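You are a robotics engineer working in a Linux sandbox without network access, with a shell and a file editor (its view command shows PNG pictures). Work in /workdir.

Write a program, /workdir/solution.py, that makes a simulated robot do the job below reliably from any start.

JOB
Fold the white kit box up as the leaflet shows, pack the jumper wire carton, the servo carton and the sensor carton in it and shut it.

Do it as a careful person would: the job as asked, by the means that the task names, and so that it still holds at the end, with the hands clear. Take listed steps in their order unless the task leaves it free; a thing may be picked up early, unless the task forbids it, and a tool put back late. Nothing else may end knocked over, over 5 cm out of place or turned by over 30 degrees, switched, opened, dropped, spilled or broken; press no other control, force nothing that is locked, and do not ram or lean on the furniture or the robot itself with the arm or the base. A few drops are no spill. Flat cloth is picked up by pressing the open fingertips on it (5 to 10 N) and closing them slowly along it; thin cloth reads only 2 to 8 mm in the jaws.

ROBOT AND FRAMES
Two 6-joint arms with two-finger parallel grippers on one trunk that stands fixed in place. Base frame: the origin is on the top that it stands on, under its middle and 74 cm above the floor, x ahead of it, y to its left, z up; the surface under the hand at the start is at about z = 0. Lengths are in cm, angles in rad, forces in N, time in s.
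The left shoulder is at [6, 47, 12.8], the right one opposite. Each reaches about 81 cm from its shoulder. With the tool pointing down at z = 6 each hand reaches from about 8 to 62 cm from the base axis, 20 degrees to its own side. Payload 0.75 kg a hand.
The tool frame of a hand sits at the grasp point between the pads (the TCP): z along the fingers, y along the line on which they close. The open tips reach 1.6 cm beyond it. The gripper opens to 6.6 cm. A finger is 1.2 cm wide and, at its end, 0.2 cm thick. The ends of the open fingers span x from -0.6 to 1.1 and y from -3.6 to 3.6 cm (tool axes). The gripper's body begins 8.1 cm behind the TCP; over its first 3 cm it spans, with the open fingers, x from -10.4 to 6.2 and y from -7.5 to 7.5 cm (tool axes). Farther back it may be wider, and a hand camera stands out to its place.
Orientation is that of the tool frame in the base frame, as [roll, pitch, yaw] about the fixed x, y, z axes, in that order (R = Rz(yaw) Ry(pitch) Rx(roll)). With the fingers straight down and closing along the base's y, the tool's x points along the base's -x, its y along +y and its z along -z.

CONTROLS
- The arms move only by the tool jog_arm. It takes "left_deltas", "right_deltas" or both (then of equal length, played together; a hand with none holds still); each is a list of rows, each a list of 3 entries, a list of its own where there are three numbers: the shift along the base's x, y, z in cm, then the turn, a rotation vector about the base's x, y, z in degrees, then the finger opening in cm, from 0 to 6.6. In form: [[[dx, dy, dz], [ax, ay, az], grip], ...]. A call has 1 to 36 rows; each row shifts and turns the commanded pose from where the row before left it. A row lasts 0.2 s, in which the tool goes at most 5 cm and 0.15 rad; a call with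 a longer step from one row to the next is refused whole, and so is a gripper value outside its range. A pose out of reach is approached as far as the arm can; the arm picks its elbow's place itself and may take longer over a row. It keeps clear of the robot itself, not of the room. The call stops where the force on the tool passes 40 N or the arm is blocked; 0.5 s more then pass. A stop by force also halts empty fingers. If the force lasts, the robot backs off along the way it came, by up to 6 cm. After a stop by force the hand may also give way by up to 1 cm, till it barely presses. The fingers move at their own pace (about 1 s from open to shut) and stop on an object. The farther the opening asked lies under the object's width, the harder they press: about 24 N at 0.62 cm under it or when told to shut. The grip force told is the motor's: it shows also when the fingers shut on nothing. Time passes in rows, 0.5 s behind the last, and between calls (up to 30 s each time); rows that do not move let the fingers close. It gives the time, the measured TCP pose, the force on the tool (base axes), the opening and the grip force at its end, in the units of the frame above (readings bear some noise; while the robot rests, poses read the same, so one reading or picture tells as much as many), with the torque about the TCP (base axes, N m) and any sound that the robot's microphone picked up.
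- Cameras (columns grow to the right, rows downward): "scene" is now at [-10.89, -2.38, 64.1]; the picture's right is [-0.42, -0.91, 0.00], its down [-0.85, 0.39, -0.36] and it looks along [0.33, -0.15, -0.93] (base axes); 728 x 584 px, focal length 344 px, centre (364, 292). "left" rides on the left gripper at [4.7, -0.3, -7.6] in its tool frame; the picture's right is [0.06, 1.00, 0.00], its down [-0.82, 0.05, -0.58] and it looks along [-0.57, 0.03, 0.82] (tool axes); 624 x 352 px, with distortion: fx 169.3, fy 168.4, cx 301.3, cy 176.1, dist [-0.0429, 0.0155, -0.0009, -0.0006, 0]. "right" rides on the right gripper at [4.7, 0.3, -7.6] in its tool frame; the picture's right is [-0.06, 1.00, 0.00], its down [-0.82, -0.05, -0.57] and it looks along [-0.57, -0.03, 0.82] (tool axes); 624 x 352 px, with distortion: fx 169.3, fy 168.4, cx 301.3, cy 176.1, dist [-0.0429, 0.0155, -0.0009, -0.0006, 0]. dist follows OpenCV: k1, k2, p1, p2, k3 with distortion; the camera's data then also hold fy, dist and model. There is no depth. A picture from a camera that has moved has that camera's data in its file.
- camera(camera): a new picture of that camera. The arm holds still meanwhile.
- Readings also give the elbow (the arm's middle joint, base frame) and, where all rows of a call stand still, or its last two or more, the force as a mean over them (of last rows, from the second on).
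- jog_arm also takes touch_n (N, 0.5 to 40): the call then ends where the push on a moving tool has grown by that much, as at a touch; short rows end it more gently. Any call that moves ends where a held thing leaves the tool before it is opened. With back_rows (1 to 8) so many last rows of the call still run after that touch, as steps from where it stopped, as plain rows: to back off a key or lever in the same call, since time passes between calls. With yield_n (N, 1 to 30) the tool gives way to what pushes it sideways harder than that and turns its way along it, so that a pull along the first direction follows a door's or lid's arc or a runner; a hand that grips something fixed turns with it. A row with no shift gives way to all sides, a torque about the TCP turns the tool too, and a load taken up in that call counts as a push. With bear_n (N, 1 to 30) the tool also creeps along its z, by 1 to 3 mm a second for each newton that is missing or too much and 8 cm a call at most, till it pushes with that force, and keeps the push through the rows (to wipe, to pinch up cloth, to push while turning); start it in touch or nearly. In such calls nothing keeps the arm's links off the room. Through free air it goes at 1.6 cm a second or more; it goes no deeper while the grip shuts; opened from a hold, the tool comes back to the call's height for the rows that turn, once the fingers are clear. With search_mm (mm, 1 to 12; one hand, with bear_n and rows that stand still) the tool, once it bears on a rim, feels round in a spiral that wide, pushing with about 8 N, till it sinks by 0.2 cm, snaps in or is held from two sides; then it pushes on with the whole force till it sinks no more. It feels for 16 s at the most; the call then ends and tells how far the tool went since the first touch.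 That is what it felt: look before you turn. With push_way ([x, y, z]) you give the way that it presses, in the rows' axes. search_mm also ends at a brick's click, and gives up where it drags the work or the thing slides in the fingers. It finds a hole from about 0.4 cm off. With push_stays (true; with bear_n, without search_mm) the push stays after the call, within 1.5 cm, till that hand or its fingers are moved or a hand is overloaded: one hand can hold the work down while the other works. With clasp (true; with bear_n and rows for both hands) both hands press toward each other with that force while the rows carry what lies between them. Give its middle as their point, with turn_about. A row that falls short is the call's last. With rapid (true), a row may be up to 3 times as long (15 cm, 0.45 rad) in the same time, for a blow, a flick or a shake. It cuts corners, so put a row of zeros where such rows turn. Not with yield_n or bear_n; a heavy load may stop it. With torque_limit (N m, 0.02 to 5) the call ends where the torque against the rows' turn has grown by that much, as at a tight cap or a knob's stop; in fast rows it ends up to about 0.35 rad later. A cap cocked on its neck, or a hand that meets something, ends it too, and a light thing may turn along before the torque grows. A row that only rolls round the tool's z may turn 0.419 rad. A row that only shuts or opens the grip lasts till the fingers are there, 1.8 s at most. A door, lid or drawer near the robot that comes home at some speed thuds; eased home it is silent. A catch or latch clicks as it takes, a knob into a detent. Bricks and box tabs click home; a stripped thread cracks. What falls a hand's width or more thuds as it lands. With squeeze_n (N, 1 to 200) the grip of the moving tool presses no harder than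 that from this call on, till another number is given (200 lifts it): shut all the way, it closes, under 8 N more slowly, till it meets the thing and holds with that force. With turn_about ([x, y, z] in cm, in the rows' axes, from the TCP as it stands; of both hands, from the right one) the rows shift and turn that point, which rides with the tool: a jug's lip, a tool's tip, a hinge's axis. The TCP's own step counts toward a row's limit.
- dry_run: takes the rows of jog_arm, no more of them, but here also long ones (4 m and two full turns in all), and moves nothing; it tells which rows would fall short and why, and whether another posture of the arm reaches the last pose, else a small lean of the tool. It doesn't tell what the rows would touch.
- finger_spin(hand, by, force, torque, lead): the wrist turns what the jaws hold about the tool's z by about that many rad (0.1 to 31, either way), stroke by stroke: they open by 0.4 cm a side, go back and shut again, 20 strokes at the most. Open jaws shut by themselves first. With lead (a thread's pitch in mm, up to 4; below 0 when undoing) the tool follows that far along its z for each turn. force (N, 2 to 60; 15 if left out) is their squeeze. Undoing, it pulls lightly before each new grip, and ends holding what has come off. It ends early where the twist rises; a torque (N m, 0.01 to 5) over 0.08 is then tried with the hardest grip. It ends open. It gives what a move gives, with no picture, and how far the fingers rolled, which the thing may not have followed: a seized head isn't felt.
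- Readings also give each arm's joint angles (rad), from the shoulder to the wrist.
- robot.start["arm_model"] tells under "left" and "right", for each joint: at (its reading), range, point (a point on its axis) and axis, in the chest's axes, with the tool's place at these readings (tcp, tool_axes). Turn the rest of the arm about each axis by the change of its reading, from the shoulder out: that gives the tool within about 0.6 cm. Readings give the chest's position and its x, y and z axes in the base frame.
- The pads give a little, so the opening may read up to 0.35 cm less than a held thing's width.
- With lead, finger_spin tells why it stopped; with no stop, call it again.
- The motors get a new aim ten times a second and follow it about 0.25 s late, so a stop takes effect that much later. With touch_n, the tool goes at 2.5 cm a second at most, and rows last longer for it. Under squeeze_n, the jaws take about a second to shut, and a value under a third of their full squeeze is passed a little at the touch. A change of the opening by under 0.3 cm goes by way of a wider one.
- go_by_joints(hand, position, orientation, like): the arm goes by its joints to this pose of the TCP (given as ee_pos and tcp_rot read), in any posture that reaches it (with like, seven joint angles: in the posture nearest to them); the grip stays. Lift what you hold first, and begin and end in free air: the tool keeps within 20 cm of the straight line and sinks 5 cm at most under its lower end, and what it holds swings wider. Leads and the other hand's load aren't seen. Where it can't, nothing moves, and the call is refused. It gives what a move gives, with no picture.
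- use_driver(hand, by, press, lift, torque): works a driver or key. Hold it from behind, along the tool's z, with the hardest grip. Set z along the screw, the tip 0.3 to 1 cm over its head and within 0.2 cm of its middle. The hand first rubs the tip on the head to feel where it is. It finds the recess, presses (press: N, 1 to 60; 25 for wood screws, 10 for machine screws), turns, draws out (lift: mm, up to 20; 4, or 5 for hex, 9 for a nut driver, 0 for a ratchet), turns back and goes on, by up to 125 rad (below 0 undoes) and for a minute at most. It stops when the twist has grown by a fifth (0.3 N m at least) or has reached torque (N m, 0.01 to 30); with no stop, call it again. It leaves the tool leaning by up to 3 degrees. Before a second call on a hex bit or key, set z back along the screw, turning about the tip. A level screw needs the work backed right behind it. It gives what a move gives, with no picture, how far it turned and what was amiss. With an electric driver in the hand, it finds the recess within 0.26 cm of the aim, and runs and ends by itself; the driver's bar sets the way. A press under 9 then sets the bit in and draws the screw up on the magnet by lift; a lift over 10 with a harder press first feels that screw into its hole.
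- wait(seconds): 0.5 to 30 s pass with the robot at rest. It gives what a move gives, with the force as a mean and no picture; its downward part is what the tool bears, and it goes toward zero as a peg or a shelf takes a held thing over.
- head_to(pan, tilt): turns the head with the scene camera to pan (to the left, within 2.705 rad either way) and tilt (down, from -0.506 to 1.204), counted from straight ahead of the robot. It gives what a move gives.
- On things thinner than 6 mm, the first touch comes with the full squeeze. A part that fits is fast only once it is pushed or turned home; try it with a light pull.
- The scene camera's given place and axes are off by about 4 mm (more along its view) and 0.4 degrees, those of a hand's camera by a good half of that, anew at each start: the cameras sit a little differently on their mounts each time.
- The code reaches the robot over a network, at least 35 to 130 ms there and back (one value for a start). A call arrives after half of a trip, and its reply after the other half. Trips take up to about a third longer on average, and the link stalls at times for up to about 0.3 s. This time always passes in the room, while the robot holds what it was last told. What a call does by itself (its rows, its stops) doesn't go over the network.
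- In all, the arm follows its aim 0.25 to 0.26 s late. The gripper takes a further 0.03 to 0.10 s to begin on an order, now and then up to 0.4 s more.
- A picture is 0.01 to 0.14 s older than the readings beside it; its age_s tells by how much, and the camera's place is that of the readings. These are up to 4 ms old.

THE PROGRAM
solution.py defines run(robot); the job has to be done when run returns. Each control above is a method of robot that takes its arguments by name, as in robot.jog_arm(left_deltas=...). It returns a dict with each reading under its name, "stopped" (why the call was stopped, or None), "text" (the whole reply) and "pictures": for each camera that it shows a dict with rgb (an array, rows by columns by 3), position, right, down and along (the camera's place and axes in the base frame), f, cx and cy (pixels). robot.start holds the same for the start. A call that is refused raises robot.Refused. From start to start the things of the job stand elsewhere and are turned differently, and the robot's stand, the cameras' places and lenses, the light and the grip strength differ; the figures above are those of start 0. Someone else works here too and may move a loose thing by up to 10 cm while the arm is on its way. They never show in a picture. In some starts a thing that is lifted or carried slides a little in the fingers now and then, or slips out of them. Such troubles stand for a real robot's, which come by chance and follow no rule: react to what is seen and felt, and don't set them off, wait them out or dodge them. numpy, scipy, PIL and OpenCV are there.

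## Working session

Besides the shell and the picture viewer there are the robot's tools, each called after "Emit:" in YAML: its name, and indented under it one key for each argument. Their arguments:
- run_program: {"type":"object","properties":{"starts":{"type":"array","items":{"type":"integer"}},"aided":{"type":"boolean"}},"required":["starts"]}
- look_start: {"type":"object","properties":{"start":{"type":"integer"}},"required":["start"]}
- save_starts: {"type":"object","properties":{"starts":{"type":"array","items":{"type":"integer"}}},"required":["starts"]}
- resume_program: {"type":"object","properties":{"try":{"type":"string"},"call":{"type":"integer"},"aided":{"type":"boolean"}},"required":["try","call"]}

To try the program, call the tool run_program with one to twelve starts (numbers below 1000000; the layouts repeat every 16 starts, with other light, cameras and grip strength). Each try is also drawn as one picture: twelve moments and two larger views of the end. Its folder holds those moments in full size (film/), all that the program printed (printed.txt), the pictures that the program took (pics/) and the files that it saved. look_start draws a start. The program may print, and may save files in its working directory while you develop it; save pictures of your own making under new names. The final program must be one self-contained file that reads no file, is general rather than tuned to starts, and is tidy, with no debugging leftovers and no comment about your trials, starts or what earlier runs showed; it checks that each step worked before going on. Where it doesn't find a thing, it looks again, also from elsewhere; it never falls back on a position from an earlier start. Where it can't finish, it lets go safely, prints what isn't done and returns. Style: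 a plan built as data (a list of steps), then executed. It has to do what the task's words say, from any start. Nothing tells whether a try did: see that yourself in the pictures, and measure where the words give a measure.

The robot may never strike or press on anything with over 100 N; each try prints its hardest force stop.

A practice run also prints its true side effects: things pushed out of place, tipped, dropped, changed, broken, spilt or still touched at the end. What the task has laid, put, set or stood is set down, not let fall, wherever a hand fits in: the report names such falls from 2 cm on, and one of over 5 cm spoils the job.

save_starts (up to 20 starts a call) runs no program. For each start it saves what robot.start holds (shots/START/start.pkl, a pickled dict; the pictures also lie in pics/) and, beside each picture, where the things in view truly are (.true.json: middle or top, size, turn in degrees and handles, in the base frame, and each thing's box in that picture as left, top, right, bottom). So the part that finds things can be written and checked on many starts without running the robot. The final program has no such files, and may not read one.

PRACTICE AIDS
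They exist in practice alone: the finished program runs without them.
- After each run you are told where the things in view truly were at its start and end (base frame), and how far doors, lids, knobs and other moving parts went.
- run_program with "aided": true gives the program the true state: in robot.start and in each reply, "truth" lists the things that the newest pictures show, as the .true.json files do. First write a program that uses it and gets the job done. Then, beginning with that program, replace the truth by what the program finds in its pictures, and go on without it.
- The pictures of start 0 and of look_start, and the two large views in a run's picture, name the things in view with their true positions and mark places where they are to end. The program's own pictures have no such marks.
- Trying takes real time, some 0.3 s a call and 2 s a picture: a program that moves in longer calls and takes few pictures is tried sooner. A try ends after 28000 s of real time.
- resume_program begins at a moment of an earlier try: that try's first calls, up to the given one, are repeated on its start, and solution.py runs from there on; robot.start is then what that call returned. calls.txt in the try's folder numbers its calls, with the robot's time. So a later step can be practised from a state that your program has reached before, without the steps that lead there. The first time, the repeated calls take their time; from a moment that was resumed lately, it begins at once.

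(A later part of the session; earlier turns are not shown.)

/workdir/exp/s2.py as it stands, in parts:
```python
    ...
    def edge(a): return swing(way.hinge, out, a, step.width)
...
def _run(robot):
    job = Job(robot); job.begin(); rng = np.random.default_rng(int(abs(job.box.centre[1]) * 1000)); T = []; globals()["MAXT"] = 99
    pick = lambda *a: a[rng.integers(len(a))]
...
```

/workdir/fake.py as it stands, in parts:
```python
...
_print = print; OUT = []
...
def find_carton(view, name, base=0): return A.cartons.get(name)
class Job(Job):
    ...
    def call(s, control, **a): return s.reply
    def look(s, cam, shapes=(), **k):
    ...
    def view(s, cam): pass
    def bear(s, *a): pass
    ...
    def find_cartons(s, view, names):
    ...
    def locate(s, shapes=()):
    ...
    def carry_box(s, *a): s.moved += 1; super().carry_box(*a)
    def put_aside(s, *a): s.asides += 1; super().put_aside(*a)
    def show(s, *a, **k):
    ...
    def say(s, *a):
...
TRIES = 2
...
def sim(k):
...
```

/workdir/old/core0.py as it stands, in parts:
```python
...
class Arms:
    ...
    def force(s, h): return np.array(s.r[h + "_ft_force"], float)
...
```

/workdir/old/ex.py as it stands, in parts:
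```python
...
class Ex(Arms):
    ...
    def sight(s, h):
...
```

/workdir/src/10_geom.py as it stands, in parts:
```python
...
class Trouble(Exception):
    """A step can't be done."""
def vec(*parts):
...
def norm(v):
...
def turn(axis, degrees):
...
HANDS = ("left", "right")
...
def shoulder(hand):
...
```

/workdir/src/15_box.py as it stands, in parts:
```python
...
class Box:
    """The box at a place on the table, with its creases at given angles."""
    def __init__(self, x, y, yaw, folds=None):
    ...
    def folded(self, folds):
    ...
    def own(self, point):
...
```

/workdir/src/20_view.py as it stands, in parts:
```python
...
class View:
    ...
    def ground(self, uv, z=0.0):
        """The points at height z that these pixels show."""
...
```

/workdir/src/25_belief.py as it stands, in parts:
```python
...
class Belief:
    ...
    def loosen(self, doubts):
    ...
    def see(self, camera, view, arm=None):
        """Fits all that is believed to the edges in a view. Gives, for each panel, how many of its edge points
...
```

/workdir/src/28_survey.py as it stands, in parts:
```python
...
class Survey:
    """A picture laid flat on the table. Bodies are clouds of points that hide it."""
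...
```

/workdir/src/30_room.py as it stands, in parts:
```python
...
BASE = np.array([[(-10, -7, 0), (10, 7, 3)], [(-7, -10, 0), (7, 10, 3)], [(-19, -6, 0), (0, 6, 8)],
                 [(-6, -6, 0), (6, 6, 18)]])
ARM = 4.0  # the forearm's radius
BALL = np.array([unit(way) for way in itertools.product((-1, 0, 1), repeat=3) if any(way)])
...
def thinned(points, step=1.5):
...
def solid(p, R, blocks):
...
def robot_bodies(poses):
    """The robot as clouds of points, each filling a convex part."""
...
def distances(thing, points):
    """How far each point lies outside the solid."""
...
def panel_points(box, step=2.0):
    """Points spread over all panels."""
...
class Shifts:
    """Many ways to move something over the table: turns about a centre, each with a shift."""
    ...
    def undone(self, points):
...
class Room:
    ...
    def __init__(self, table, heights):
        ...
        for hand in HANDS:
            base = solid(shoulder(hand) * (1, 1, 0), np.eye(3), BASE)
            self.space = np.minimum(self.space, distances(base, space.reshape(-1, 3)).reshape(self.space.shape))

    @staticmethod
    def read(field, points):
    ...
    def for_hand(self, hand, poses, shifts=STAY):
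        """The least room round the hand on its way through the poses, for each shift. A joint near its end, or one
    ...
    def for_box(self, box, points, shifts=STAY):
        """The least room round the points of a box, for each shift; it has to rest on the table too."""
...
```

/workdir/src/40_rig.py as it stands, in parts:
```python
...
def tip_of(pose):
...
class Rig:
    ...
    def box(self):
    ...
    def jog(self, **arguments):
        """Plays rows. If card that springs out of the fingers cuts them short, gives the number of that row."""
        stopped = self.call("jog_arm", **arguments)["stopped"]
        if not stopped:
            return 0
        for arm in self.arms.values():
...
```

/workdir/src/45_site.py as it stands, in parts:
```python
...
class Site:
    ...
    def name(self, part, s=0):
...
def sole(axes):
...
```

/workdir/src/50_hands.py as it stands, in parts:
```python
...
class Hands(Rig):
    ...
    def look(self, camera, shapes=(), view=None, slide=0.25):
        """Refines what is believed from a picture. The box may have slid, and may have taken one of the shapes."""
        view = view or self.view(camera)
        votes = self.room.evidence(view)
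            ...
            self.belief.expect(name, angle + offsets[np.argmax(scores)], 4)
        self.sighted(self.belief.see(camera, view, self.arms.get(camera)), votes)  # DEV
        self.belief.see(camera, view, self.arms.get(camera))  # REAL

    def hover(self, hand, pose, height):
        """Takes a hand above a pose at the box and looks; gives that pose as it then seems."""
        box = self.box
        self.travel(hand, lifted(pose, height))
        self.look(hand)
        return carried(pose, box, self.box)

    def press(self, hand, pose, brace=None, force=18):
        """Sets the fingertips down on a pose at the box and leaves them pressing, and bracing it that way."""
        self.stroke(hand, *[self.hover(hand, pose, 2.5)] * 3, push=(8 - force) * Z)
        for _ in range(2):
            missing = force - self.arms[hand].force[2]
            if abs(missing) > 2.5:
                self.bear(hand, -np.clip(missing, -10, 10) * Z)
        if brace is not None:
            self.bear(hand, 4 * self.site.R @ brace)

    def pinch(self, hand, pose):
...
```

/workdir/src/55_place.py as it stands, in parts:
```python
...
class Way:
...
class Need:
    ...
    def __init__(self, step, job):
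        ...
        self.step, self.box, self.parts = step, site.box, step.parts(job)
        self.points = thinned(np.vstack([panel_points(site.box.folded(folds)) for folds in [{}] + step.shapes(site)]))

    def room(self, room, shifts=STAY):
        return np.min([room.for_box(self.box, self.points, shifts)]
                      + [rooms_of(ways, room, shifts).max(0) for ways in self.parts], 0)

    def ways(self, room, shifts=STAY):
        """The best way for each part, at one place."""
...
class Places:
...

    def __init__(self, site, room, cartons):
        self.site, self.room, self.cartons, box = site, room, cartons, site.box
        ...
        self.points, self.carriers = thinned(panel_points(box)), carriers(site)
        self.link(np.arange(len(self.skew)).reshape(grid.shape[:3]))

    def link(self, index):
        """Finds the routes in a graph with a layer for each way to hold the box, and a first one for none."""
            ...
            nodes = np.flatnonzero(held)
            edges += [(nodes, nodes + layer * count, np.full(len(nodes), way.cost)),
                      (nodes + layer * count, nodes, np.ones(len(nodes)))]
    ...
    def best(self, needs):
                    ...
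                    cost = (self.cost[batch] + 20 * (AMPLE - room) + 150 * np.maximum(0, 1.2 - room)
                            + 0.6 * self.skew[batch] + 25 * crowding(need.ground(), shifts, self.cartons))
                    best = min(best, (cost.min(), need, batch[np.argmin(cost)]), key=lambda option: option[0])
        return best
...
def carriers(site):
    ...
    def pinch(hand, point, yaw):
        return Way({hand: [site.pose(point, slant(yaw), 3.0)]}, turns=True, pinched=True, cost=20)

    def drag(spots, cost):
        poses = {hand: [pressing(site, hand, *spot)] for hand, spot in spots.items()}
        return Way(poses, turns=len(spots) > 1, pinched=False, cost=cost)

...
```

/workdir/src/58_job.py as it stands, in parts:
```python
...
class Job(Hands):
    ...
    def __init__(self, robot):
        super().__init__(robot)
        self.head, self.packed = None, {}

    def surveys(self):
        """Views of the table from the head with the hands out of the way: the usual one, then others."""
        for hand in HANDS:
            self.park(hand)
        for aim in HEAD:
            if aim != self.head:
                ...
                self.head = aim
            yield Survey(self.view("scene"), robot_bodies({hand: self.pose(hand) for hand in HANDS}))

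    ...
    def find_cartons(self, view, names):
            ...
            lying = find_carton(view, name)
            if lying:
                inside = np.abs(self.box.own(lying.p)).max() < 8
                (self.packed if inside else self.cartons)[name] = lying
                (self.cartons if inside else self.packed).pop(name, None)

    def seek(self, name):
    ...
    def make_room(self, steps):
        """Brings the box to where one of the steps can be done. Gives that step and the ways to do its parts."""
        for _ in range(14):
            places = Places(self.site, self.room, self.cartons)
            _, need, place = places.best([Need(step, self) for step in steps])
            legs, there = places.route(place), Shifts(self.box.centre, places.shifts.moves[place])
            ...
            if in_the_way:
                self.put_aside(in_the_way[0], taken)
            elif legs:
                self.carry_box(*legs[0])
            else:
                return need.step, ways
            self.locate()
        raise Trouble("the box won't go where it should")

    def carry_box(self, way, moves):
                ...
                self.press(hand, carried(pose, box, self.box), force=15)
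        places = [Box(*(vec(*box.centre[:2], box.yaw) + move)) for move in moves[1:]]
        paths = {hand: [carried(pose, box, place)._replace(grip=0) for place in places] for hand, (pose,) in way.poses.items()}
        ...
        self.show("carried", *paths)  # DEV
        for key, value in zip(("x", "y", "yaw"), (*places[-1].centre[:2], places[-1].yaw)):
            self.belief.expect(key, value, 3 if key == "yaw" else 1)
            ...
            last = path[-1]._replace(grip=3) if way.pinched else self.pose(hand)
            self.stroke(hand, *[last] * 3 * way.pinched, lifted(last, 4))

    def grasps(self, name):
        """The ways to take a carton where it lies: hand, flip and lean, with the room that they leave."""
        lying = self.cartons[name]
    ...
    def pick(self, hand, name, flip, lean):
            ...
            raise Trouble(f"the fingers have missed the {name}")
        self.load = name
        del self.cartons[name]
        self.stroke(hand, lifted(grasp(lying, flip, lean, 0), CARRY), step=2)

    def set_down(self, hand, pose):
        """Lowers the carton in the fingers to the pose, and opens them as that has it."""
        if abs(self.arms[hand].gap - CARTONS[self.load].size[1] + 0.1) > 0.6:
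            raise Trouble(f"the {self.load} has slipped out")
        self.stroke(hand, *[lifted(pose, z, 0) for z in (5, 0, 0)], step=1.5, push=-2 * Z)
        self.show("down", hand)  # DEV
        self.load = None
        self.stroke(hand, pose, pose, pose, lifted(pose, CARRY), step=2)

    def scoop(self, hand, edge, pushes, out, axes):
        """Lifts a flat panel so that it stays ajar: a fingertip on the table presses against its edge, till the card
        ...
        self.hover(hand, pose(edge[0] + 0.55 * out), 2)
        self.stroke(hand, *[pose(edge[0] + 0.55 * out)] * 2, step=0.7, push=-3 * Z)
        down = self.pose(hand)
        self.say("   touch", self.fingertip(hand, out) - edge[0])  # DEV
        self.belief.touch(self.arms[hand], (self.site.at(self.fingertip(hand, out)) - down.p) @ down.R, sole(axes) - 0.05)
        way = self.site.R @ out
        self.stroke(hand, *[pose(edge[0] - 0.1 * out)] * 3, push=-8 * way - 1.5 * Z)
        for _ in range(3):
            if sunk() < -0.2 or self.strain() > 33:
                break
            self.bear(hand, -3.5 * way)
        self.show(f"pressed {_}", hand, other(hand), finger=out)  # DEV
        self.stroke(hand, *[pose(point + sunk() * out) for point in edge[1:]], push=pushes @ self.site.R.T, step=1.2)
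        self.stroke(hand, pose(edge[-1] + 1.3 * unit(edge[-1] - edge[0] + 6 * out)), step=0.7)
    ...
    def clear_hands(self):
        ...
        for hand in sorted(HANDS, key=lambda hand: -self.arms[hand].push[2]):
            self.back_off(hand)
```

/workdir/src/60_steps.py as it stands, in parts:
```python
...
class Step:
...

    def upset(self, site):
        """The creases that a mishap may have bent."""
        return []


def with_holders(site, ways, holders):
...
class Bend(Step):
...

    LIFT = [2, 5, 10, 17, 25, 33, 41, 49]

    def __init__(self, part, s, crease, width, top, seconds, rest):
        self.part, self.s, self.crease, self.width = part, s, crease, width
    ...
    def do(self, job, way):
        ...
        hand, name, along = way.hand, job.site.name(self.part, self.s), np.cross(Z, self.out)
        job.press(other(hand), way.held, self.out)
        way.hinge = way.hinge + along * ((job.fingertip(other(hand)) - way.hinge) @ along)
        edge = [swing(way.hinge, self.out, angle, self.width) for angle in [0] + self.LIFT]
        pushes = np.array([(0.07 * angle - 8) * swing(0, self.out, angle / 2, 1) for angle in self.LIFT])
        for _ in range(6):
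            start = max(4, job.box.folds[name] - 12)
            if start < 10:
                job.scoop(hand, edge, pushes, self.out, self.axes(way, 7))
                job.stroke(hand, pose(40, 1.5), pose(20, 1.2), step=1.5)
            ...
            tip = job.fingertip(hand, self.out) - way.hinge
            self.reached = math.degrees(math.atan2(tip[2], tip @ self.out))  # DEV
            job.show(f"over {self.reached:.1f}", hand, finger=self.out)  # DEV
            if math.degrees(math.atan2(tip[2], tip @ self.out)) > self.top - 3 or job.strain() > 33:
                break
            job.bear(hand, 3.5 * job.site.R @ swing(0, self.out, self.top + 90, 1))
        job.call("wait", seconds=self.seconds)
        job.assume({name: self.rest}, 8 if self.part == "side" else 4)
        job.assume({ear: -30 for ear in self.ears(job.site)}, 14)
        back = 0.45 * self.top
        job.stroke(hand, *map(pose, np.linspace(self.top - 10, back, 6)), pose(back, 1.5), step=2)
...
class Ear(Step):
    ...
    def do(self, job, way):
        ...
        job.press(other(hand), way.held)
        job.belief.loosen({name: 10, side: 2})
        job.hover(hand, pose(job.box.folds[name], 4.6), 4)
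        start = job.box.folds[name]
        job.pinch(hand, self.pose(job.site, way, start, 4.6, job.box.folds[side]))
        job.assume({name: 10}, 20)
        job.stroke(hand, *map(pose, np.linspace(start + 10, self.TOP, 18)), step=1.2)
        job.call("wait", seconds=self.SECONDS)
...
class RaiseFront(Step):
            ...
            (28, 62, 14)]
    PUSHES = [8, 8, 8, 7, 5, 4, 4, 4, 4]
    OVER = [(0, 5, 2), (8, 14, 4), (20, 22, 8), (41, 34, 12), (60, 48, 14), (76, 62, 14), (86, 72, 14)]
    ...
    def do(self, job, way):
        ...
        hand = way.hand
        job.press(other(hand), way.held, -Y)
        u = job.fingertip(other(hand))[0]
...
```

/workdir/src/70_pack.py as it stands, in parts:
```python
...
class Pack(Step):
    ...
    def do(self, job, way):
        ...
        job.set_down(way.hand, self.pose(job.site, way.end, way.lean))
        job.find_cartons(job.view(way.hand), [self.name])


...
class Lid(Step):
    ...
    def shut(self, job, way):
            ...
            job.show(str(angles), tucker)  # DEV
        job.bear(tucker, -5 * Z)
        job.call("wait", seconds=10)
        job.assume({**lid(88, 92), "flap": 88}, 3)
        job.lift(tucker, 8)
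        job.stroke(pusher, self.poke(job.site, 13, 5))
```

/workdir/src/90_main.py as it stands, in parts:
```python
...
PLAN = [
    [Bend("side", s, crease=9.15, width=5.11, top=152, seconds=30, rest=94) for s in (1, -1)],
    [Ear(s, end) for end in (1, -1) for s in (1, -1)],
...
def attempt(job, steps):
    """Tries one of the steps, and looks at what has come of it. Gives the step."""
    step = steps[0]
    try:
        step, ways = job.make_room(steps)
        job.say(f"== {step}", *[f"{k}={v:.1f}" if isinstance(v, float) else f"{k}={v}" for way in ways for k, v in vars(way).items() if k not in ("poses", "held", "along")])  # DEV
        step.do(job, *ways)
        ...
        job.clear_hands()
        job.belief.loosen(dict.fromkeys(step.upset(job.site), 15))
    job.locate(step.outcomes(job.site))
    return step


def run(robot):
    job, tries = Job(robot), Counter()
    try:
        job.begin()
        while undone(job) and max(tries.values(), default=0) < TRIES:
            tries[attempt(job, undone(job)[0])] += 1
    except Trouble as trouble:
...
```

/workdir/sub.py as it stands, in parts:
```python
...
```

```bash
cd /workdir && for s in 4 7; do sed -n '/== the lid/,$p' runs/069_start$s/out.txt | cut -c1-175 | grep -v '^{' | tail -22; done; grep -h '   find' runs/069*/out.txt | awk '{print $2}' | sort -n | sed -n '1p;3p;10p;50p;$p'; grep -h "out of reach" runs/069_start*/printed.txt runs/069_start*/calls.txt | head -3 | cut -c1-400
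```

```text
#627 1446s pinched (21.8,5.9,179.0,t0) P=66  |r [ 0.   31.34  2.19] F=[ 1  3 10] g=0.21
#629 1457s back (21.8,5.9,179.0,t0) I=90 T=89 L=12 P=64  |l [ 0.05 -7.25  5.76] F=[ 0 -1 15] g=5.06 |r [ 0.06 20.11 19.36] F=[-3 12 -4] g=0.20
   look#632 r 74/116 bad=0.11 d=[-0.  -0.  -0.3] err(0.15,0.09,-0.8) I+5 T-5 B+15
#634 1484s pushed (21.8,5.9,179.0,t0) I=88 T=92 B=90 L=60 P=67  |l [ 0.03 -7.31  5.73] F=[ 0 -1 14] g=5.06 |r [0.13 0.93 9.94] F=[-6 15  0] g=0.00
   look#637 l 52/204 bad=0.00 d=[-0.   0.2  0.6] err(0.13,-0.10,-0.2) I+8 T-7
#638 1493s cupped (21.8,6.3,179.0,t0) P=70  |l [ 0.09 -5.49 11.44] F=[ 6 12  2] g=4.76
#640 1498s (65, 80) (21.8,6.7,179.0,t0) P=92  |l [ 0.13 -5.38 11.01] F=[ 5 10  2] g=4.37 |r [0.09 8.99 3.81] F=[-4  7  0] g=0.00
#641 1500s (67, 100) (21.8,6.7,179.0,t0) L=65 P=107  |l [ 0.25 -5.28 10.38] F=[5 9 1] g=3.89 |r [0.11 8.97 3.83] F=[-3  5  0] g=0.00
#642 1501s (69, 116) (21.9,6.7,179.0,t0) P=121  |l [ 0.29 -5.07  9.76] F=[7 7 1] g=3.33 |r [0.13 8.96 3.83] F=[-2  6  0] g=0.00
#643 1503s (74, 116) (21.9,6.8,179.0,t0) L=72 P=126  |l [ 0.26 -5.39  8.42] F=[1 0 3] g=3.06 |r [0.14 8.95 3.84] F=[-2  4  0] g=0.00
#644 1504s (76, -42) (21.9,6.8,179.0,t0) P=119  |l [ 0.21 -5.54  8.09] F=[ 3 -2  5] g=3.40
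#645 1506s (78, -25) (21.7,6.8,179.0,t0) L=75 P=111  |l [ 0.11 -5.85  8.06] F=[-4 -9 -1] g=3.47
#646 1507s (80, -8) (21.8,6.8,179.0,t0) L=77 P=98  |l [ 0.16 -6.19  7.98] F=[ -4 -12  -1] g=3.44
   ! 1508.5 ['stopped in row 4 (left hand): the held thing left the tool; the commanded pose is now the measured one']
#648 1509s (85, 5) (21.8,7.1,179.0,t0) B=87 L=82 P=93  |l [ 0.06 -6.35  8.01] F=[ -5 -10  -1] g=3.35
#649 1511s (90, 8) (21.8,7.1,179.0,t0) L=87 P=91  |l [ 0.04 -6.44  6.87] F=[ -3 -12  -1] g=3.33
   find 0.47 24.9 6.7 179
   leads [ 0.   -0.97 -0.97 -0.92 -0.48]
   look#660 s 202/427 bad=0.00 d=[ 2.8  0.6 -0.4] err(2.90,-0.32,-0.6) I+8 T-7 L+3
#660 1537s located (21.8,7.1,179.0,t0) bl=89 
The box is folded, packed and shut.
#660 1537s END (21.8,7.1,179.0,t0)  
== the lid worth=2.5 yaw=180 worth=2.5 yaw=180
   look#509 r 113/188 bad=0.07 d=[-0.1 -0.  -0.2] err(-0.40,-0.41,-0.3) T-10 I+10 B+7 L-7
#512 1272s held (17.8,-6.3,-3.0,t0)   |r [-0.15 -7.54  5.44] F=[ 3  5 18] g=5.04
   look#514 l 78/112 bad=0.17 d=[-0.1  0.1  0.1] err(-0.42,0.03,-0.2) T-11 I+11 B+7 L-7
#516 1290s pushed (17.8,-6.4,-3.0,t0) B=90 L=56  |l [ 0.02  1.09 10.11] F=[-5 13  0] g=0.00 |r [-0.04 -7.74  5.43] F=[ 1  3 16] g=5.04
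   look#519 r 8/205 bad=0.07 d=[0. 0. 0.] err(-0.20,1.77,-0.2) T-11 I+11 L+9
#520 1299s cupped (17.6,-6.8,-3.0,t0) P=84 L=62  |r [-0.06 -5.71 11.39] F=[ 3 13  2] g=4.79
#522 1304s (65, 80) (17.7,-6.5,-3.0,t0) B=85 L=68  |l [-0.04  9.15  4.12] F=[ 0 -4 -1] g=0.00 |r [ 0.05 -5.52 10.93] F=[ 3 12  3] g=4.48
#523 1306s (67, 100) (17.7,-6.3,-3.0,t0) br=89 P=98 L=71  |l [-0.02  9.16  4.12] F=[ 2 -2 -3] g=0.00 |r [ 0.06 -5.31 10.29] F=[ 2 10  2] g=3.87
#524 1308s (69, 116) (17.7,-6.2,-3.0,t0) P=112  |l [-0.02  9.18  4.12] F=[ 1 -2 -2] g=0.00 |r [ 0.04 -5.16  9.72] F=[ 4 10  1] g=3.29
#525 1309s (74, 116) (17.7,-6.2,-3.0,t0) L=76  |l [-0.01  9.18  4.13] F=[ 1 -2 -2] g=0.00 |r [-0.01 -5.45  8.47] F=[1 0 6] g=3.28
#526 1310s (76, -42) (17.7,-6.1,-3.0,t0) P=107  |r [ 0.01 -5.63  7.92] F=[-1 -1  4] g=3.73
#527 1313s (78, -25) (17.6,-6.2,-3.0,t0) P=92 L=80  |r [-0.09 -6.17  7.84] F=[-1 -7  1] g=3.44
#528 1314s (80, -8) (17.6,-6.2,-3.0,t0) B=86 L=82  |r [-0.07 -6.3   7.85] F=[ -2 -12  -1] g=3.37
#529 1316s (85, 5) (17.6,-6.2,-3.0,t0) L=86  |r [-0.07 -6.51  7.07] F=[ -3 -12  -1] g=3.36
#530 1317s (90, 8) (17.6,-6.2,-3.0,t0) P=88 L=92  |r [-0.08 -6.68  5.85] F=[ -3 -12  -1] g=3.36
   find 0.81 16.9 -6.7 -3
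   leads [ 0.   -0.97 -0.98 -0.96 -0.83]
   look#537 s 363/396 bad=0.01 d=[-0.  -0.3 -0.3] err(-0.24,-0.34,-0.4) T-11 I+11
#537 1340s located (17.6,-6.2,-3.0,t0)  
The box is folded, packed and shut.
#537 1340s END (17.6,-6.2,-3.0,t0)  
0.33
0.34
0.41
0.64
0.83
```

```bash
cd /workdir && rm -rf bak/c1 && cp -r src bak/c1 && head -22 src/10_geom.py && cat > ch1.py <<'E'
from sub import sub
# base keep-out
sub('30','''            base = solid(shoulder(hand) * (1, 1, 0), np.eye(3), BASE)
            self.space = np.minimum(self.space, distances(base, space.reshape(-1, 3)).reshape(self.space.shape))
''','''            across = np.linalg.norm((space - shoulder(hand))[..., :2], axis=3)
            for radius, height in SHOULDER:
                self.space = np.minimum(self.space, np.maximum(across - radius, space[..., 2] - height))
''')
sub('30','''ARM = 4.0''','''SHOULDER = [(10.5, 13.5), (6.5, 20)]  # radii and heights of what the hands keep out of at an arm's base
ARM = 4.0''')
# rig
sub('40','''        stopped = self.call("jog_arm", **arguments)["stopped"]
        if not stopped:
''','''        reply = self.call("jog_arm", **arguments)
        stopped = reply["stopped"]
        for hand, arm in self.arms.items():
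            arm.known &= f"{hand} hand out of reach" not in reply["text"]
        if not stopped:
''')
# hands
sub('50','''        self.sighted(self.belief.see(camera, view, self.arms.get(camera)), votes)  # DEV
        self.belief.see(camera, view, self.arms.get(camera))  # REAL

''','''        sight = self.belief.see(camera, view, self.arms.get(camera))
        self.sighted(sight, votes)  # DEV
        return sum(sight.found.values()) / (sum(sight.shown.values()) + 1)

    def survey(self):
        return Survey(self.view("scene"), robot_bodies({hand: self.pose(hand) for hand in HANDS}))

    def has_strayed(self):
        """Whether the head sees the box elsewhere than it is believed to be."""
        survey = self.survey()
        here, near = (survey.find_box(self.box, *search)[0] for search in ((0.8, (-2, 0, 2)), (12, range(-30, 31, 3))))
        self.say(f"   strayed? {here:.2f} {near:.2f}")  # DEV
        return near > 1.15 * here + 0.04

''')
sub('50','''        """Refines what is believed from a picture. The box may have slid, and may have taken one of the shapes."""''',
'''        """Refines what is believed from a picture. The box may have slid, and may have taken one of the shapes.
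        Gives the share of its edges that were found in place."""''')
sub('50','''        self.look(hand)
        return carried(pose, box, self.box)
''','''        if self.look(hand) < 0.22 and self.has_strayed():
            raise Trouble("the box isn't where it was")
        return carried(pose, box, self.box)

    def land(self, hand, pose):
        """Sets the fingertips down gently from a little above."""
        self.stroke(hand, *[lifted(pose, height) for height in (1, 0.3, 0, 0)], push=-2 * Z)
''')
sub('50','''    def press(self, hand, pose, brace=None, force=18):''','''    def press(self, hand, pose, brace=None, force=18):''')
sub('50','''        self.stroke(hand, *[self.hover(hand, pose, 2.5)] * 3, push=(8 - force) * Z)
        for _ in range(2):
            missing = force - self.arms[hand].force[2]
            if abs(missing) > 2.5:
                self.bear(hand, -np.clip(missing, -10, 10) * Z)
        if brace is not None:
            self.bear(hand, 4 * self.site.R @ brace)
''','''        self.land(hand, self.hover(hand, pose, 2.5))
        self.lean_on(hand, force)
        if brace is not None:
            self.bear(hand, self.site.R @ brace)

    def lean_on(self, hand, force):
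        """Presses down with so much, as far as the arm's strain allows."""
        for _ in range(6):
            felt = self.arms[hand].force
            missing = min(force - felt[2], 32 - norm(felt))
            if missing < 2:
                return
            self.bear(hand, -min(missing, 8) * Z)
''')
# job
sub('58','''        self.head, self.packed = None, {}
''','''        self.head, self.packed = None, set()
        self.mishaps = defaultdict(list)  # for each step, the places of the box at which it has failed
        self.shunned = Counter()  # how often each way to carry the box has failed
''')
sub('58','''        for hand in HANDS:
            self.park(hand)
        for aim''','''        for hand in HANDS * 2:
            with suppress(Trouble):
                self.park(hand)
        for aim''')
sub('58','''            yield Survey(self.view("scene"), robot_bodies({hand: self.pose(hand) for hand in HANDS}))''','''            yield self.survey()''')
sub('58','''            if lying:
                inside = np.abs(self.box.own(lying.p)).max() < 8
                (self.packed if inside else self.cartons)[name] = lying
                (self.cartons if inside else self.packed).pop(name, None)
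''','''            if lying and not (name in self.packed and np.abs(self.box.own(lying.p)).max() < 8):
                self.packed.discard(name)
                self.cartons[name] = lying
''')
sub('58','''        for _ in range(14):
            places = Places(self.site, self.room, self.cartons)
''','''        for turn_ in range(14):
            places = Places(self.site, self.room, self.cartons, lambda way: 6 * turn_ + 25 * self.shunned[way.name])
''')
sub('58','''                self.put_aside(in_the_way[0], taken)
            elif legs:
                self.carry_box(*legs[0])
            else:
                return need.step, ways
            self.locate()
''','''                self.put_aside(in_the_way[0], taken)
                self.locate()
            elif legs:
                self.carry_box(*legs[0])
            else:
                return need.step, ways
''')
sub('58','''        box = self.box
        for hand, (pose,) in way.poses.items():
            if way.pinched:
                self.pinch(hand, pose)
''','''        box = self.box
        self.shunned[way.name] += 1
        for hand, (pose,) in way.poses.items():
            if way.pinched:
                self.pinch(hand, pose)
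''')
sub('58','''        places = [Box(*(vec(*box.centre[:2], box.yaw) + move)) for move in moves[1:]]''','''        places = [Box(*(box.place + move)) for move in moves[1:]]''')
sub('58','''(*places[-1].centre[:2], places[-1].yaw)):''','''places[-1].place):''')
sub('58','''            self.stroke(hand, *[last] * 3 * way.pinched, lifted(last, 4))
''','''            self.stroke(hand, *[last] * 3 * way.pinched, lifted(last, 4))
        self.locate()
        self.shunned[way.name] -= norm((self.box.place - places[-1].place) / (2, 2, 7)) < 1
''')
sub('58','''        self.load = name
        del self.cartons[name]
''','''        self.load = name
        del self.cartons[name]
''')
sub('58','''            raise Trouble(f"the {self.load} has slipped out")
''','''            raise Trouble(f"the {self.load} has slipped out")
        tip = tip_of(self.pose(hand))
        held = find_carton(self.view(hand), self.load, tip[2] - 0.7)
        self.say("   held", held and held.p - tip)  # DEV
        if held and 0.5 < norm((held.p - tip)[:2]) < 4:
            pose = pose._replace(p=pose.p - (held.p - tip) * (1, 1, 0))
''')
sub('58','''"""Lowers the carton in the fingers to the pose, and opens them as that has it."""''','''"""Lowers the carton in the fingers to the pose, allowing for how it has slid, and opens them as that has it."""''')
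sub('58','''        self.stroke(hand, *[pose(edge[0] + 0.55 * out)] * 2, step=0.7, push=-3 * Z)
''','''        self.land(hand, pose(edge[0] + 0.55 * out))
''')
sub('58','''        way = self.site.R @ out
        self.stroke(hand, *[pose(edge[0] - 0.1 * out)] * 3, push=-8 * way - 1.5 * Z)
        for _ in range(3):
            if sunk() < -0.2 or self.strain() > 33:
                break
            self.bear(hand, -3.5 * way)
        self.show(f"pressed {_}", hand, other(hand), finger=out)  # DEV
''','''        self.stroke(hand, *[pose(edge[0] - 0.1 * out)] * 3, push=self.site.R @ pushes[0] - 2 * Z)
        self.show("pressed", hand, other(hand), finger=out)  # DEV
''')
sub('58','''            self.back_off(hand)''','''            with suppress(Trouble):
                self.back_off(hand)''')
# place
sub('55','''        self.points = thinned(np.vstack([panel_points(site.box.folded(folds)) for folds in [{}] + step.shapes(site)]))
''','''        self.points = thinned(np.vstack([panel_points(site.box.folded(folds)) for folds in [{}] + step.shapes(site)]))
        self.spoilt = [place - self.box.place for place in job.mishaps[step]]

    def mishaps(self, shifts):
        """How often the step has failed near each shift of the box."""
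        return sum(np.linalg.norm((shifts.moves - move) / (3.5, 3.5, 10), axis=1) < 1 for move in self.spoilt)
''')
sub('55','''    def __init__(self, site, room, cartons):''','''    def __init__(self, site, room, cartons, dislike):''')
sub('55','''.reshape(grid.shape[:3]))''','''.reshape(grid.shape[:3]), dislike)''')
sub('55','''    def link(self, index):''','''    def link(self, index, dislike):''')
sub('55','''np.full(len(nodes), way.cost))''','''np.full(len(nodes), way.cost + dislike(way)))''')
sub('55','''                            + 0.6 * self.skew[batch] + 25 * crowding(need.ground(), shifts, self.cartons))''',
'''                            + 0.6 * self.skew[batch] + 25 * crowding(need.ground(), shifts, self.cartons)
                            + 25 * need.mishaps(shifts))''')
sub('55','''turns=True, pinched=True, cost=20)''','''name=(hand, *point, yaw), turns=True, pinched=True, cost=20)''')
sub('55','''Way(poses, turns=''','''Way(poses, name=tuple(spots.items()), turns=''')
# steps
sub('60','''
    def upset(self, site):
        """The creases that a mishap may have bent."""
        return []
''','')
sub('60','''    def upset(self, site):
        return [site.name("side", self.s), site.name(self.part, self.s)]

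''','')
sub('60','''    LIFT = [2, 5, 10, 17, 25, 33, 41, 49]
''','''    LIFT = [2, 5, 10, 17, 25, 33, 41, 49]
    PUSHES = [11, 11, 11.5, 11.5, 10.5, 9, 7, 5]
''')
sub('60','''way.held, self.out)''','''way.held, 6 * self.out, 21)''')
sub('60','''        pushes = np.array([(0.07 * angle - 8) * swing(0, self.out, angle / 2, 1) for angle in self.LIFT])
        for _ in range(6):
''','''        pushes = np.array([-push * swing(0, self.out, angle / 2, 1) for angle, push in zip(self.LIFT, self.PUSHES)])
        for more in (1, 1.12, 1.25, 1, 1.25):
''')
sub('60','''job.scoop(hand, edge, pushes,''','''job.scoop(hand, edge, more * pushes,''')
sub('60','''            self.reached = math.degrees(math.atan2(tip[2], tip @ self.out))  # DEV
            job.show(f"over {self.reached:.1f}", hand, finger=self.out)  # DEV
            if math.degrees(math.atan2(tip[2], tip @ self.out)) > self.top - 3 or job.strain() > 33:
''','''            short = self.top - 3 - math.degrees(math.atan2(tip[2], tip @ self.out))
            job.show(f"over {-short:.1f}", hand, finger=self.out)  # DEV
            if short < 0 or job.strain() > 33:
''')
sub('60','''        job.assume({name: self.rest}, 8 if self.part == "side" else 4)
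        job.assume({ear: -30 for ear in self.ears(job.site)}, 14)
''','''        job.assume({name: self.rest - 0.6 * max(short, 0)})
        job.assume({ear: -38 for ear in self.ears(job.site)}, 5)
''')
sub('60','''        job.belief.loosen({name: 10, side: 2})
        job.hover(hand, pose(job.box.folds[name], 4.6), 4)
        start = job.box.folds[name]
        job.pinch(hand, self.pose(job.site, way, start, 4.6, job.box.folds[side]))
        job.assume({name: 10}, 20)
''','''        start = job.box.folds[name]
        job.pinch(hand, self.pose(job.site, way, start, 4.6, job.box.folds[side]))
        job.assume({name: 10}, 20)
''')
sub('60','''    PUSHES = [8, 8, 8, 7, 5, 4, 4, 4, 4]''','''    PUSHES = [9, 9, 9, 8, 5, 4, 4, 4, 4]''')
sub('60','''way.held, -Y)''','''way.held, -5 * Y, 20)''')
sub('60','''        for _ in range(6):
            job.scoop(hand, [on_inner_wall(u, folds, 4.95, 0) for folds in self.LIFT], np.outer(self.PUSHES, Y), -Y,
                      slant(way.yaw, 0, -7))
''','''        edge = [on_inner_wall(u, folds, 4.95, 0) for folds in self.LIFT]
        for more in (1, 1.12, 1.25, 1, 1.25):
            job.scoop(hand, edge, more * np.outer(self.PUSHES, Y), -Y, slant(way.yaw, 0, -7))
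''')
# pack
sub('70','''        job.find_cartons(job.view(way.hand), [self.name])
''','''        laid = find_carton(job.view(way.hand), self.name, self.place[2])
        job.say("   laid", laid and job.site.own(laid.p) - self.place, laid and laid.yaw - job.box.yaw)  # DEV
        if not laid or norm(job.site.own(laid.p) - self.place) < 2:
            job.packed.add(self.name)
''')
sub('70','''        job.bear(tucker, -5 * Z)
        job.call("wait", seconds=10)
        job.assume({**lid(88, 92), "flap": 88}, 3)
''','''        job.lean_on(tucker, 14)
        job.call("wait", seconds=10)
        job.show("leant", tucker)  # DEV
        gaping = job.fingertip(tucker, Y)[2] > 6.0
        job.assume({**lid(86, 83 if gaping else 93), "flap": 88}, 1.5)
''')
sub('90','''    step = steps[0]
    try:
        step, ways = job.make_room(steps)
''','''    step = steps[0]
    try:
        step, ways = job.make_room(steps)
''')
sub('90','''        job.belief.loosen(dict.fromkeys(step.upset(job.site), 15))
    job.locate(step.outcomes(job.site))
    return step
''','''    job.locate(step.outcomes(job.site))
    if not step.done(job):
        job.mishaps[step].append(job.box.place)
''')
sub('90',''' and looks at what has come of it. Gives the step."""''',''' and looks at what has come of it."""''')
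sub('90','''    job, tries = Job(robot), Counter()''','''    job = Job(robot)''')
sub('90','''max(tries.values(), default=0) < TRIES:
            tries[attempt(job, undone(job)[0])] += 1''','''all(len(places) < TRIES for places in job.mishaps.values()):
            attempt(job, undone(job)[0])''')
sub('90','''seconds=30, rest=94)''','''seconds=30, rest=93)''')
E
python3 ch1.py; grep -n "class Box" -A32 src/15_box.py; cat fake.py
```

```text
"""Folds the kit box, packs the three cartons in it and shuts it.

Lengths are in cm, angles in degrees (joint angles in rad), forces in N.
"""
import itertools
import math
import re
from collections import Counter, namedtuple

import cv2
import numpy as np
from scipy import ndimage, sparse, spatial
from scipy.spatial.transform import Rotation

# ---------------------------------------------------------------- geometry

X, Y, Z = np.eye(3)
DEG = math.pi / 180
Pose = namedtuple("Pose", "p R grip")


class Trouble(Exception):
69:class Box:
70-    """The box at a place on the table, with its creases at given angles."""
71-
72-    def __init__(self, x, y, yaw, folds=None):
73-        self.centre, self.yaw, self.R = vec(x, y, 0), yaw, turn(Z, yaw)
74-        self.folds = {**dict.fromkeys(FOLDS, 0.0), **(folds or {})}
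75-        self.frames = {"floor": (self.R, vec(x, y, HALF))}
76-        for name in FOLDS:
77-            panel = PANELS[name]
78-            R, t = self.frames[panel.parent]
79-            bent = turn(panel.axis, self.folds[name])
80-            self.frames[name] = (R @ bent, t + R @ (panel.at - bent @ panel.at))
81-
82-    def folded(self, folds):
83-        return Box(*self.centre[:2], self.yaw, {**self.folds, **folds})
84-
85-    def at(self, point):
86-        """A point given in the box's axes, from the table under the floor's middle."""
87-        return self.centre + np.asarray(point, float) @ self.R.T
88-
89-    def own(self, point):
90-        return (point - self.centre) @ self.R
91-
92-    def on(self, name, point):
93-        """Where a point of the flat blank's panel is now."""
94-        R, t = self.frames[name]
95-        return np.asarray(point, float) @ R.T + t
96-
97-    def corners(self, name, z=0.0):
98-        return self.on(name, [(x, y, z) for x, y in PANELS[name].outline])
99-
100-    def twists(self):
101-        """The twists of its x, y and yaw, then of its creases."""
"""offline kinematic run of the whole plan: python3 fake.py [-v] layouts"""
import sys, glob, pickle, time, traceback
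src = "".join(l for f in sorted(glob.glob('/workdir/src/[0-9][0-9]_*.py')) for l in open(f) if not l.endswith("# REAL\n"))
exec(compile(src, 'solution', 'exec'))
np.set_printoptions(precision=1, suppress=True, linewidth=200)
ROOMS = pickle.load(open('/workdir/rooms.pkl', 'rb')); V = '-v' in sys.argv
_print = print; OUT = []
def print(*a): OUT.append(" ".join(map(str, a)))
def find_carton(view, name, base=0): return A.cartons.get(name)
class Job(Job):
    things = {}; rows = 0; moved = 0; asides = 0
    def __init__(s, robot): super().__init__(robot); globals()['A'] = s
    def begin(s):
        c, yaw, L, table, H = s.robot.layout; s.room = Room(table, H); s.belief.x[:3] = c[0], c[1], yaw; s.cartons = {n: Lying(*l) for n, l in L.items()}
        for h in HANDS: s.move({h: [parked(h)]}); s.arms[h].known = True
        for h in HANDS: s.calibrate(h)
    def call(s, control, **a): return s.reply
    def look(s, cam, shapes=(), **k):
        if shapes: s.assume(shapes[-1])
    def view(s, cam): pass
    def bear(s, *a): pass
    def has_card(s, h): return True
    def find_cartons(s, view, names):
        for n in names: s.packed[n] = 1
    def locate(s, shapes=()):
        for h in HANDS: s.park(h)
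    def carry_box(s, *a): s.moved += 1; super().carry_box(*a)
    def put_aside(s, *a): s.asides += 1; super().put_aside(*a)
    def show(s, *a, **k):
        if a[0] == "shut": s.clicks += 1
    def say(s, *a):
        if V: print(*a)
    def rooms(s, tag, h, poses):
        o = other(h); print("   room", tag, h, "hands %.1f room %.1f spare %.2f low %.1f things %.1f" % (min(between_hands({h: p, o: s.pose(o)}) for p in poses), s.room.for_hand(h, poses)[0], min(spare(joints(h, p.p, p.R)) for p in poses), min(gripper(p).points[:, 2].min() for p in poses), min(off_things(h, p, panel_solids(s.box)) for p in poses)), "tip", s.site.own(tip_of(poses[-1])), [f.name + str(f.lineno) for f in traceback.extract_stack()[-5:-1]])
    def pick(s, hand, name, *a): s.width = CARTONS[name].size[1]; super().pick(hand, name, *a); 
    def set_down(s, *a): super().set_down(*a); s.width = 0
    width = 0
    def move(s, paths, step=3.0, push=None, lead=1.0, free=True, **o):
        for h, p in paths.items():
            path = trace(s.pose(h), list(p), step); s.rows += len(path) + 3
            if min(spare(joints(h, q.p, q.R)) for q in path) < -0.03: raise Trouble("reach " + str([f.name + str(f.lineno) for f in traceback.extract_stack()[-5:-1]]))
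            a = s.arms[h]; a.q = joints(h, path[-1].p, path[-1].R); a.aim = path[-1]; a.gap = max(s.width, path[-1].grip)
            a.push = np.zeros(3) if not push else np.reshape(push[h], (-1, 3))[-1]
Belief.touch = lambda *a: None
TRIES = 2
class Bot:
    class Refused(Exception): pass
def sim(k):
    OUT.clear(); r = Bot(); r.start = pickle.load(open(f'/workdir/shots/{k}/start.pkl', 'rb')); r.layout = ROOMS[k]; t0 = time.time()
    try: run(r)
    except Exception: print(traceback.format_exc()[-700:])
    return f"-- {k}: {A.moved} moves {A.asides} asides {A.rows / 5:.0f}s cpu {time.time() - t0:.0f}s " + "\n".join(o[:230] for o in OUT)
if __name__ == "__main__":
    import multiprocessing as mp
    for o in mp.Pool(2).imap(sim, [int(a) for a in sys.argv[1:] if a != '-v'] or range(16)): _print(o, flush=True)
```

```bash
cd /workdir && diff -rq src bak/c1; grep -c "has_strayed\|lean_on\|mishaps\|shunned" src/*.py; cat sub.py
```

```text
Files src/30_room.py and bak/c1/30_room.py differ
Files src/40_rig.py and bak/c1/40_rig.py differ
Files src/50_hands.py and bak/c1/50_hands.py differ
Files src/55_place.py and bak/c1/55_place.py differ
Files src/58_job.py and bak/c1/58_job.py differ
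Files src/60_steps.py and bak/c1/60_steps.py differ
Files src/70_pack.py and bak/c1/70_pack.py differ
Files src/90_main.py and bak/c1/90_main.py differ
src/10_geom.py:0
src/15_box.py:0
src/20_view.py:0
src/22_cartons.py:0
src/25_belief.py:0
src/28_survey.py:0
src/30_room.py:0
src/40_rig.py:0
src/45_site.py:0
src/50_hands.py:4
src/55_place.py:3
src/58_job.py:5
src/60_steps.py:0
src/70_pack.py:1
src/90_main.py:2
src/x_dev.py:0
import glob
def sub(f,a,b,n=1):
    f=glob.glob(f'/workdir/src/{f}*')[0]; s=open(f).read(); assert s.count(a)==n,(f,a,s.count(a)); open(f,'w').write(s.replace(a,b))
```

```bash
cd /workdir && cat > ch2.py <<'E'
from sub import sub
sub('10','from collections import Counter, namedtuple\n','from collections import Counter, defaultdict, namedtuple\nfrom contextlib import suppress\n')
sub('15','''        self.centre, self.yaw, self.R = vec(x, y, 0), yaw, turn(Z, yaw)
''','''        self.place, self.centre, self.yaw, self.R = vec(x, y, yaw), vec(x, y, 0), yaw, turn(Z, yaw)
''')
sub('15','Box(*self.centre[:2], self.yaw, {','Box(*self.place, {')
sub('60','''        start = job.box.folds[name]
        job.pinch(hand, self.pose''','''        job.belief.loosen({name: 2 + 5 * len(job.mishaps[self]), side: 2})
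        job.hover(hand, pose(job.box.folds[name], 4.6), 4)
        start = job.box.folds[name]
        job.pinch(hand, self.pose''')
sub('58','''for turn_ in range(14):''','''for tried in range(14):''')
sub('58','''6 * turn_ +''','''6 * tried +''')
E
python3 ch2.py && python3 - <<'E'
import re
s=open('/workdir/fake.py').read()
s=s.replace("def find_carton(view, name, base=0): return A.cartons.get(name)","def find_carton(view, name, base=0): return A.cartons.get(name)")
s=s.replace("        if shapes: s.assume(shapes[-1])\n","        if shapes: s.assume(shapes[-1])\n        return 1\n")
s=s.replace("    def find_cartons(s, view, names):\n        for n in names: s.packed[n] = 1\n","    def lean_on(s, *a): pass\n")
open('/workdir/fake.py','w').write(s)
E
./mk && OMP_NUM_THREADS=1 timeout 570 python3 fake.py 2>&1 | cut -c1-200
```

```text
-- 0: 7 moves 2 asides 774s cpu 55s The box is folded, packed and shut.
-- 1: 11 moves 1 asides 782s cpu 57s The box is folded, packed and shut.
-- 2: 8 moves 1 asides 756s cpu 53s The box is folded, packed and shut.
-- 3: 11 moves 2 asides 841s cpu 62s The box is folded, packed and shut.
-- 4: 11 moves 0 asides 771s cpu 46s The box is folded, packed and shut.
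-- 5: 8 moves 0 asides 719s cpu 40s The box is folded, packed and shut.
-- 6: 7 moves 0 asides 735s cpu 45s The box is folded, packed and shut.
-- 7: 5 moves 1 asides 690s cpu 43s The box is folded, packed and shut.
-- 8: 12 moves 1 asides 862s cpu 62s    room work right hands 9.2 room -0.9 spare 0.28 low 6.5 things 0.3 tip [ -0.  -15.5  17.7] ['attempt2126', 'do2052', 'shut2074', 'stroke1180']
Trouble with the lid: the right hand has no room for its work.
   room work right hands 9.2 room -0.9 spare 0.28 low 6.5 things 0.3 tip [ -0.  -15.5  17.7] ['attempt2126', 'do2052', 'shut2074', 'stroke1180']
Trouble with the lid: the right hand has no room for its work.
Not done: the lid.
-- 9: 5 moves 1 asides 358s cpu 34s Trouble with the near front ear: there is no room for the near front ear.
Trouble with the near front ear: there is no room for the near front ear.
Not done: the near front ear, the front wall, the inner wall, the jumper wire carton, the servo carton, the sensor carton, the far wing, the near wing, the flap, the lid.
-- 10: 8 moves 1 asides 741s cpu 50s The box is folded, packed and shut.
-- 11: 5 moves 1 asides 711s cpu 45s The box is folded, packed and shut.
-- 12: 7 moves 0 asides 700s cpu 46s The box is folded, packed and shut.
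-- 13: 8 moves 0 asides 731s cpu 48s The box is folded, packed and shut.
-- 14: 12 moves 0 asides 776s cpu 54s The box is folded, packed and shut.
-- 15: 13 moves 1 asides 876s cpu 63s The box is folded, packed and shut.
```

```bash
cd /workdir && python3 - <<'E'
from sub import sub
sub('70','''    ROUND = [''','''    AWAY = [(-1, 1.2), (-7, 3), (-8, 12)]  # how the holding hand leaves
    ROUND = [''')
sub('70','''        held = job.pose(tucker)
        job.stroke(tucker, *[held._replace(p=held.p + job.site.R @ (0, v, z)) for v, z in ((-1, 1.2), (-7, 3), (-8, 12))], step=2)
''','''        job.stroke(tucker, *[self.hold(job.site, *shift) for shift in self.AWAY], step=2)
''')
sub('70','''    def hold(self, site):
        axes = slant(90, 0, -42)
        return site.pose(vec(0, -7.5, 5.4 + sole(axes)), axes, 5)
''','''    def hold(self, site, v=0.0, z=0.0):
        axes = slant(90, 0, -42)
        return site.pose(vec(0, v - 7.5, z + 5.4 + sole(axes)), axes, 5)
''')
sub('70','''        for lift, tuck in zip(lifts, tucks):
''','''        holds = [self.hold(site, *shift) for shift in self.AWAY]
        for lift, tuck in zip(lifts, tucks):
''')
sub('70','''[self.hold(site), self.cup(''','''[*holds, self.cup(''')
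E
cat > f9.py <<'E'
import sys; k=int(sys.argv[1]); sys.argv=['x','-v']
exec(open('fake.py').read().split('if __name__')[0])
_print(sim(k)); 
if undone(A):
  step=undone(A)[0][0]; need=Need(step,A); P=Places(A.site,A.room,A.cartons,lambda w:0); _print(step,A.box.place,np.isfinite(P.cost).sum(),len(P.cost))
  r=np.concatenate([need.room(A.room,Shifts(A.box.centre,m)) for m in np.array_split(P.shifts.moves,20)])
  for i in np.argsort(-r)[:6]:
    sh=Shifts(A.box.centre,P.shifts.moves[i]); _print(A.box.place+P.shifts.moves[i],r[i],P.cost[i],A.room.for_box(A.box,need.points,sh),[(h,A.room.for_hand(h,p,sh)) for h,p in need.ways(A.room,sh)[0].poses.items()])
  import matplotlib; matplotlib.use('Agg'); import matplotlib.pyplot as pl
  pl.imshow(A.room.floor.clip(-3,5)+3*(A.room.table>0),extent=(-75,75,75,-35)); pl.savefig('pics/a.png')
E
OMP_NUM_THREADS=1 python3 f9.py 9 2>&1 | cut -c1-200
```

```text
-- 9: 5 moves 1 asides 358s cpu 34s plan the far side room 1.0 move [ -6. -12.  -7.] legs [6, 2]
   aside jumper wire carton right 180 0 Lying(p=array([ 31., -45.,   0.]), yaw=np.float64(140.05159759521484))
   near Lying(p=array([  5.1, -14.1,   0. ]), yaw=140.05159759521484) None None
   held None
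plan the far side room 1.3 move [ -2. -12. -35.] legs [7, 6]
plan the far side room 1.3 move [ -2.   0. -35.] legs [6]
plan the far side room 1.3 move [0. 0. 0.] legs []
== the far side worth=2.2 hinge=[9.2 0.  0.1] yaw=-90 lean=16 hand=right
   touch [ 0.6 -0.  -0.1]
plan the near side room 2.1 move [2. 8. 0.] legs [5]
plan the near side room 1.7 move [0. 0. 0.] legs []
== the near side worth=2.1 hinge=[-9.2  4.   0.1] yaw=90 lean=26 hand=left
   touch [-0.6  0.  -0.1]
plan the far back ear room 2.4 move [-6. -6. 14.] legs [4]
plan the far back ear room 2.4 move [0. 0. 0.] legs []
== the far back ear worth=2.4 flip=1 hand=left
plan the near back ear room 1.5 move [0. 0. 0.] legs []
== the near back ear worth=2.5 flip=1 hand=left
plan the far front ear room 1.4 move [4. 6. 0.] legs [4]
plan the far front ear room 1.4 move [0. 0. 0.] legs []
== the far front ear worth=2.5 flip=1 hand=right
plan the near front ear room -0.1 move [  2.   0. -14.] legs [3]
Trouble with the near front ear: there is no room for the near front ear.
plan the near front ear room -0.1 move [  2.   0. -14.] legs [3]
Trouble with the near front ear: there is no room for the near front ear.
Not done: the near front ear, the front wall, the inner wall, the jumper wire carton, the servo carton, the sensor carton, the far wing, the near wing, the flap, the lid.
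the near front ear [ 4.  14.5  0. ] 360 7280
[ 14.  -13.5  14. ] 2.5 inf [3.] [('right', array([2.5])), ('left', array([2.7]))]
[  2.  -21.5 -21. ] 2.4653270287051114 inf [3.5] [('right', array([5.8])), ('left', array([2.5]))]
[  0.  -21.5 -28. ] 2.45 inf [3.5] [('right', array([7.1])), ('left', array([2.8]))]
[  4.  -23.5 -21. ] 2.45 inf [2.5] [('right', array([3.])), ('left', array([3.6]))]
[  2.  -23.5 -14. ] 2.431470129870159 inf [3.] [('right', array([2.8])), ('left', array([2.4]))]
[  8.  -17.5  -7. ] 2.421022415161133 inf [2.4] [('right', array([3.4])), ('left', array([3.]))]
Traceback (most recent call last):
  File "/workdir/f9.py", line 9, in <module>
    import matplotlib; matplotlib.use('Agg'); import matplotlib.pyplot as pl
    ^^^^^^^^^^^^^^^^^
ModuleNotFoundError: No module named 'matplotlib'
```

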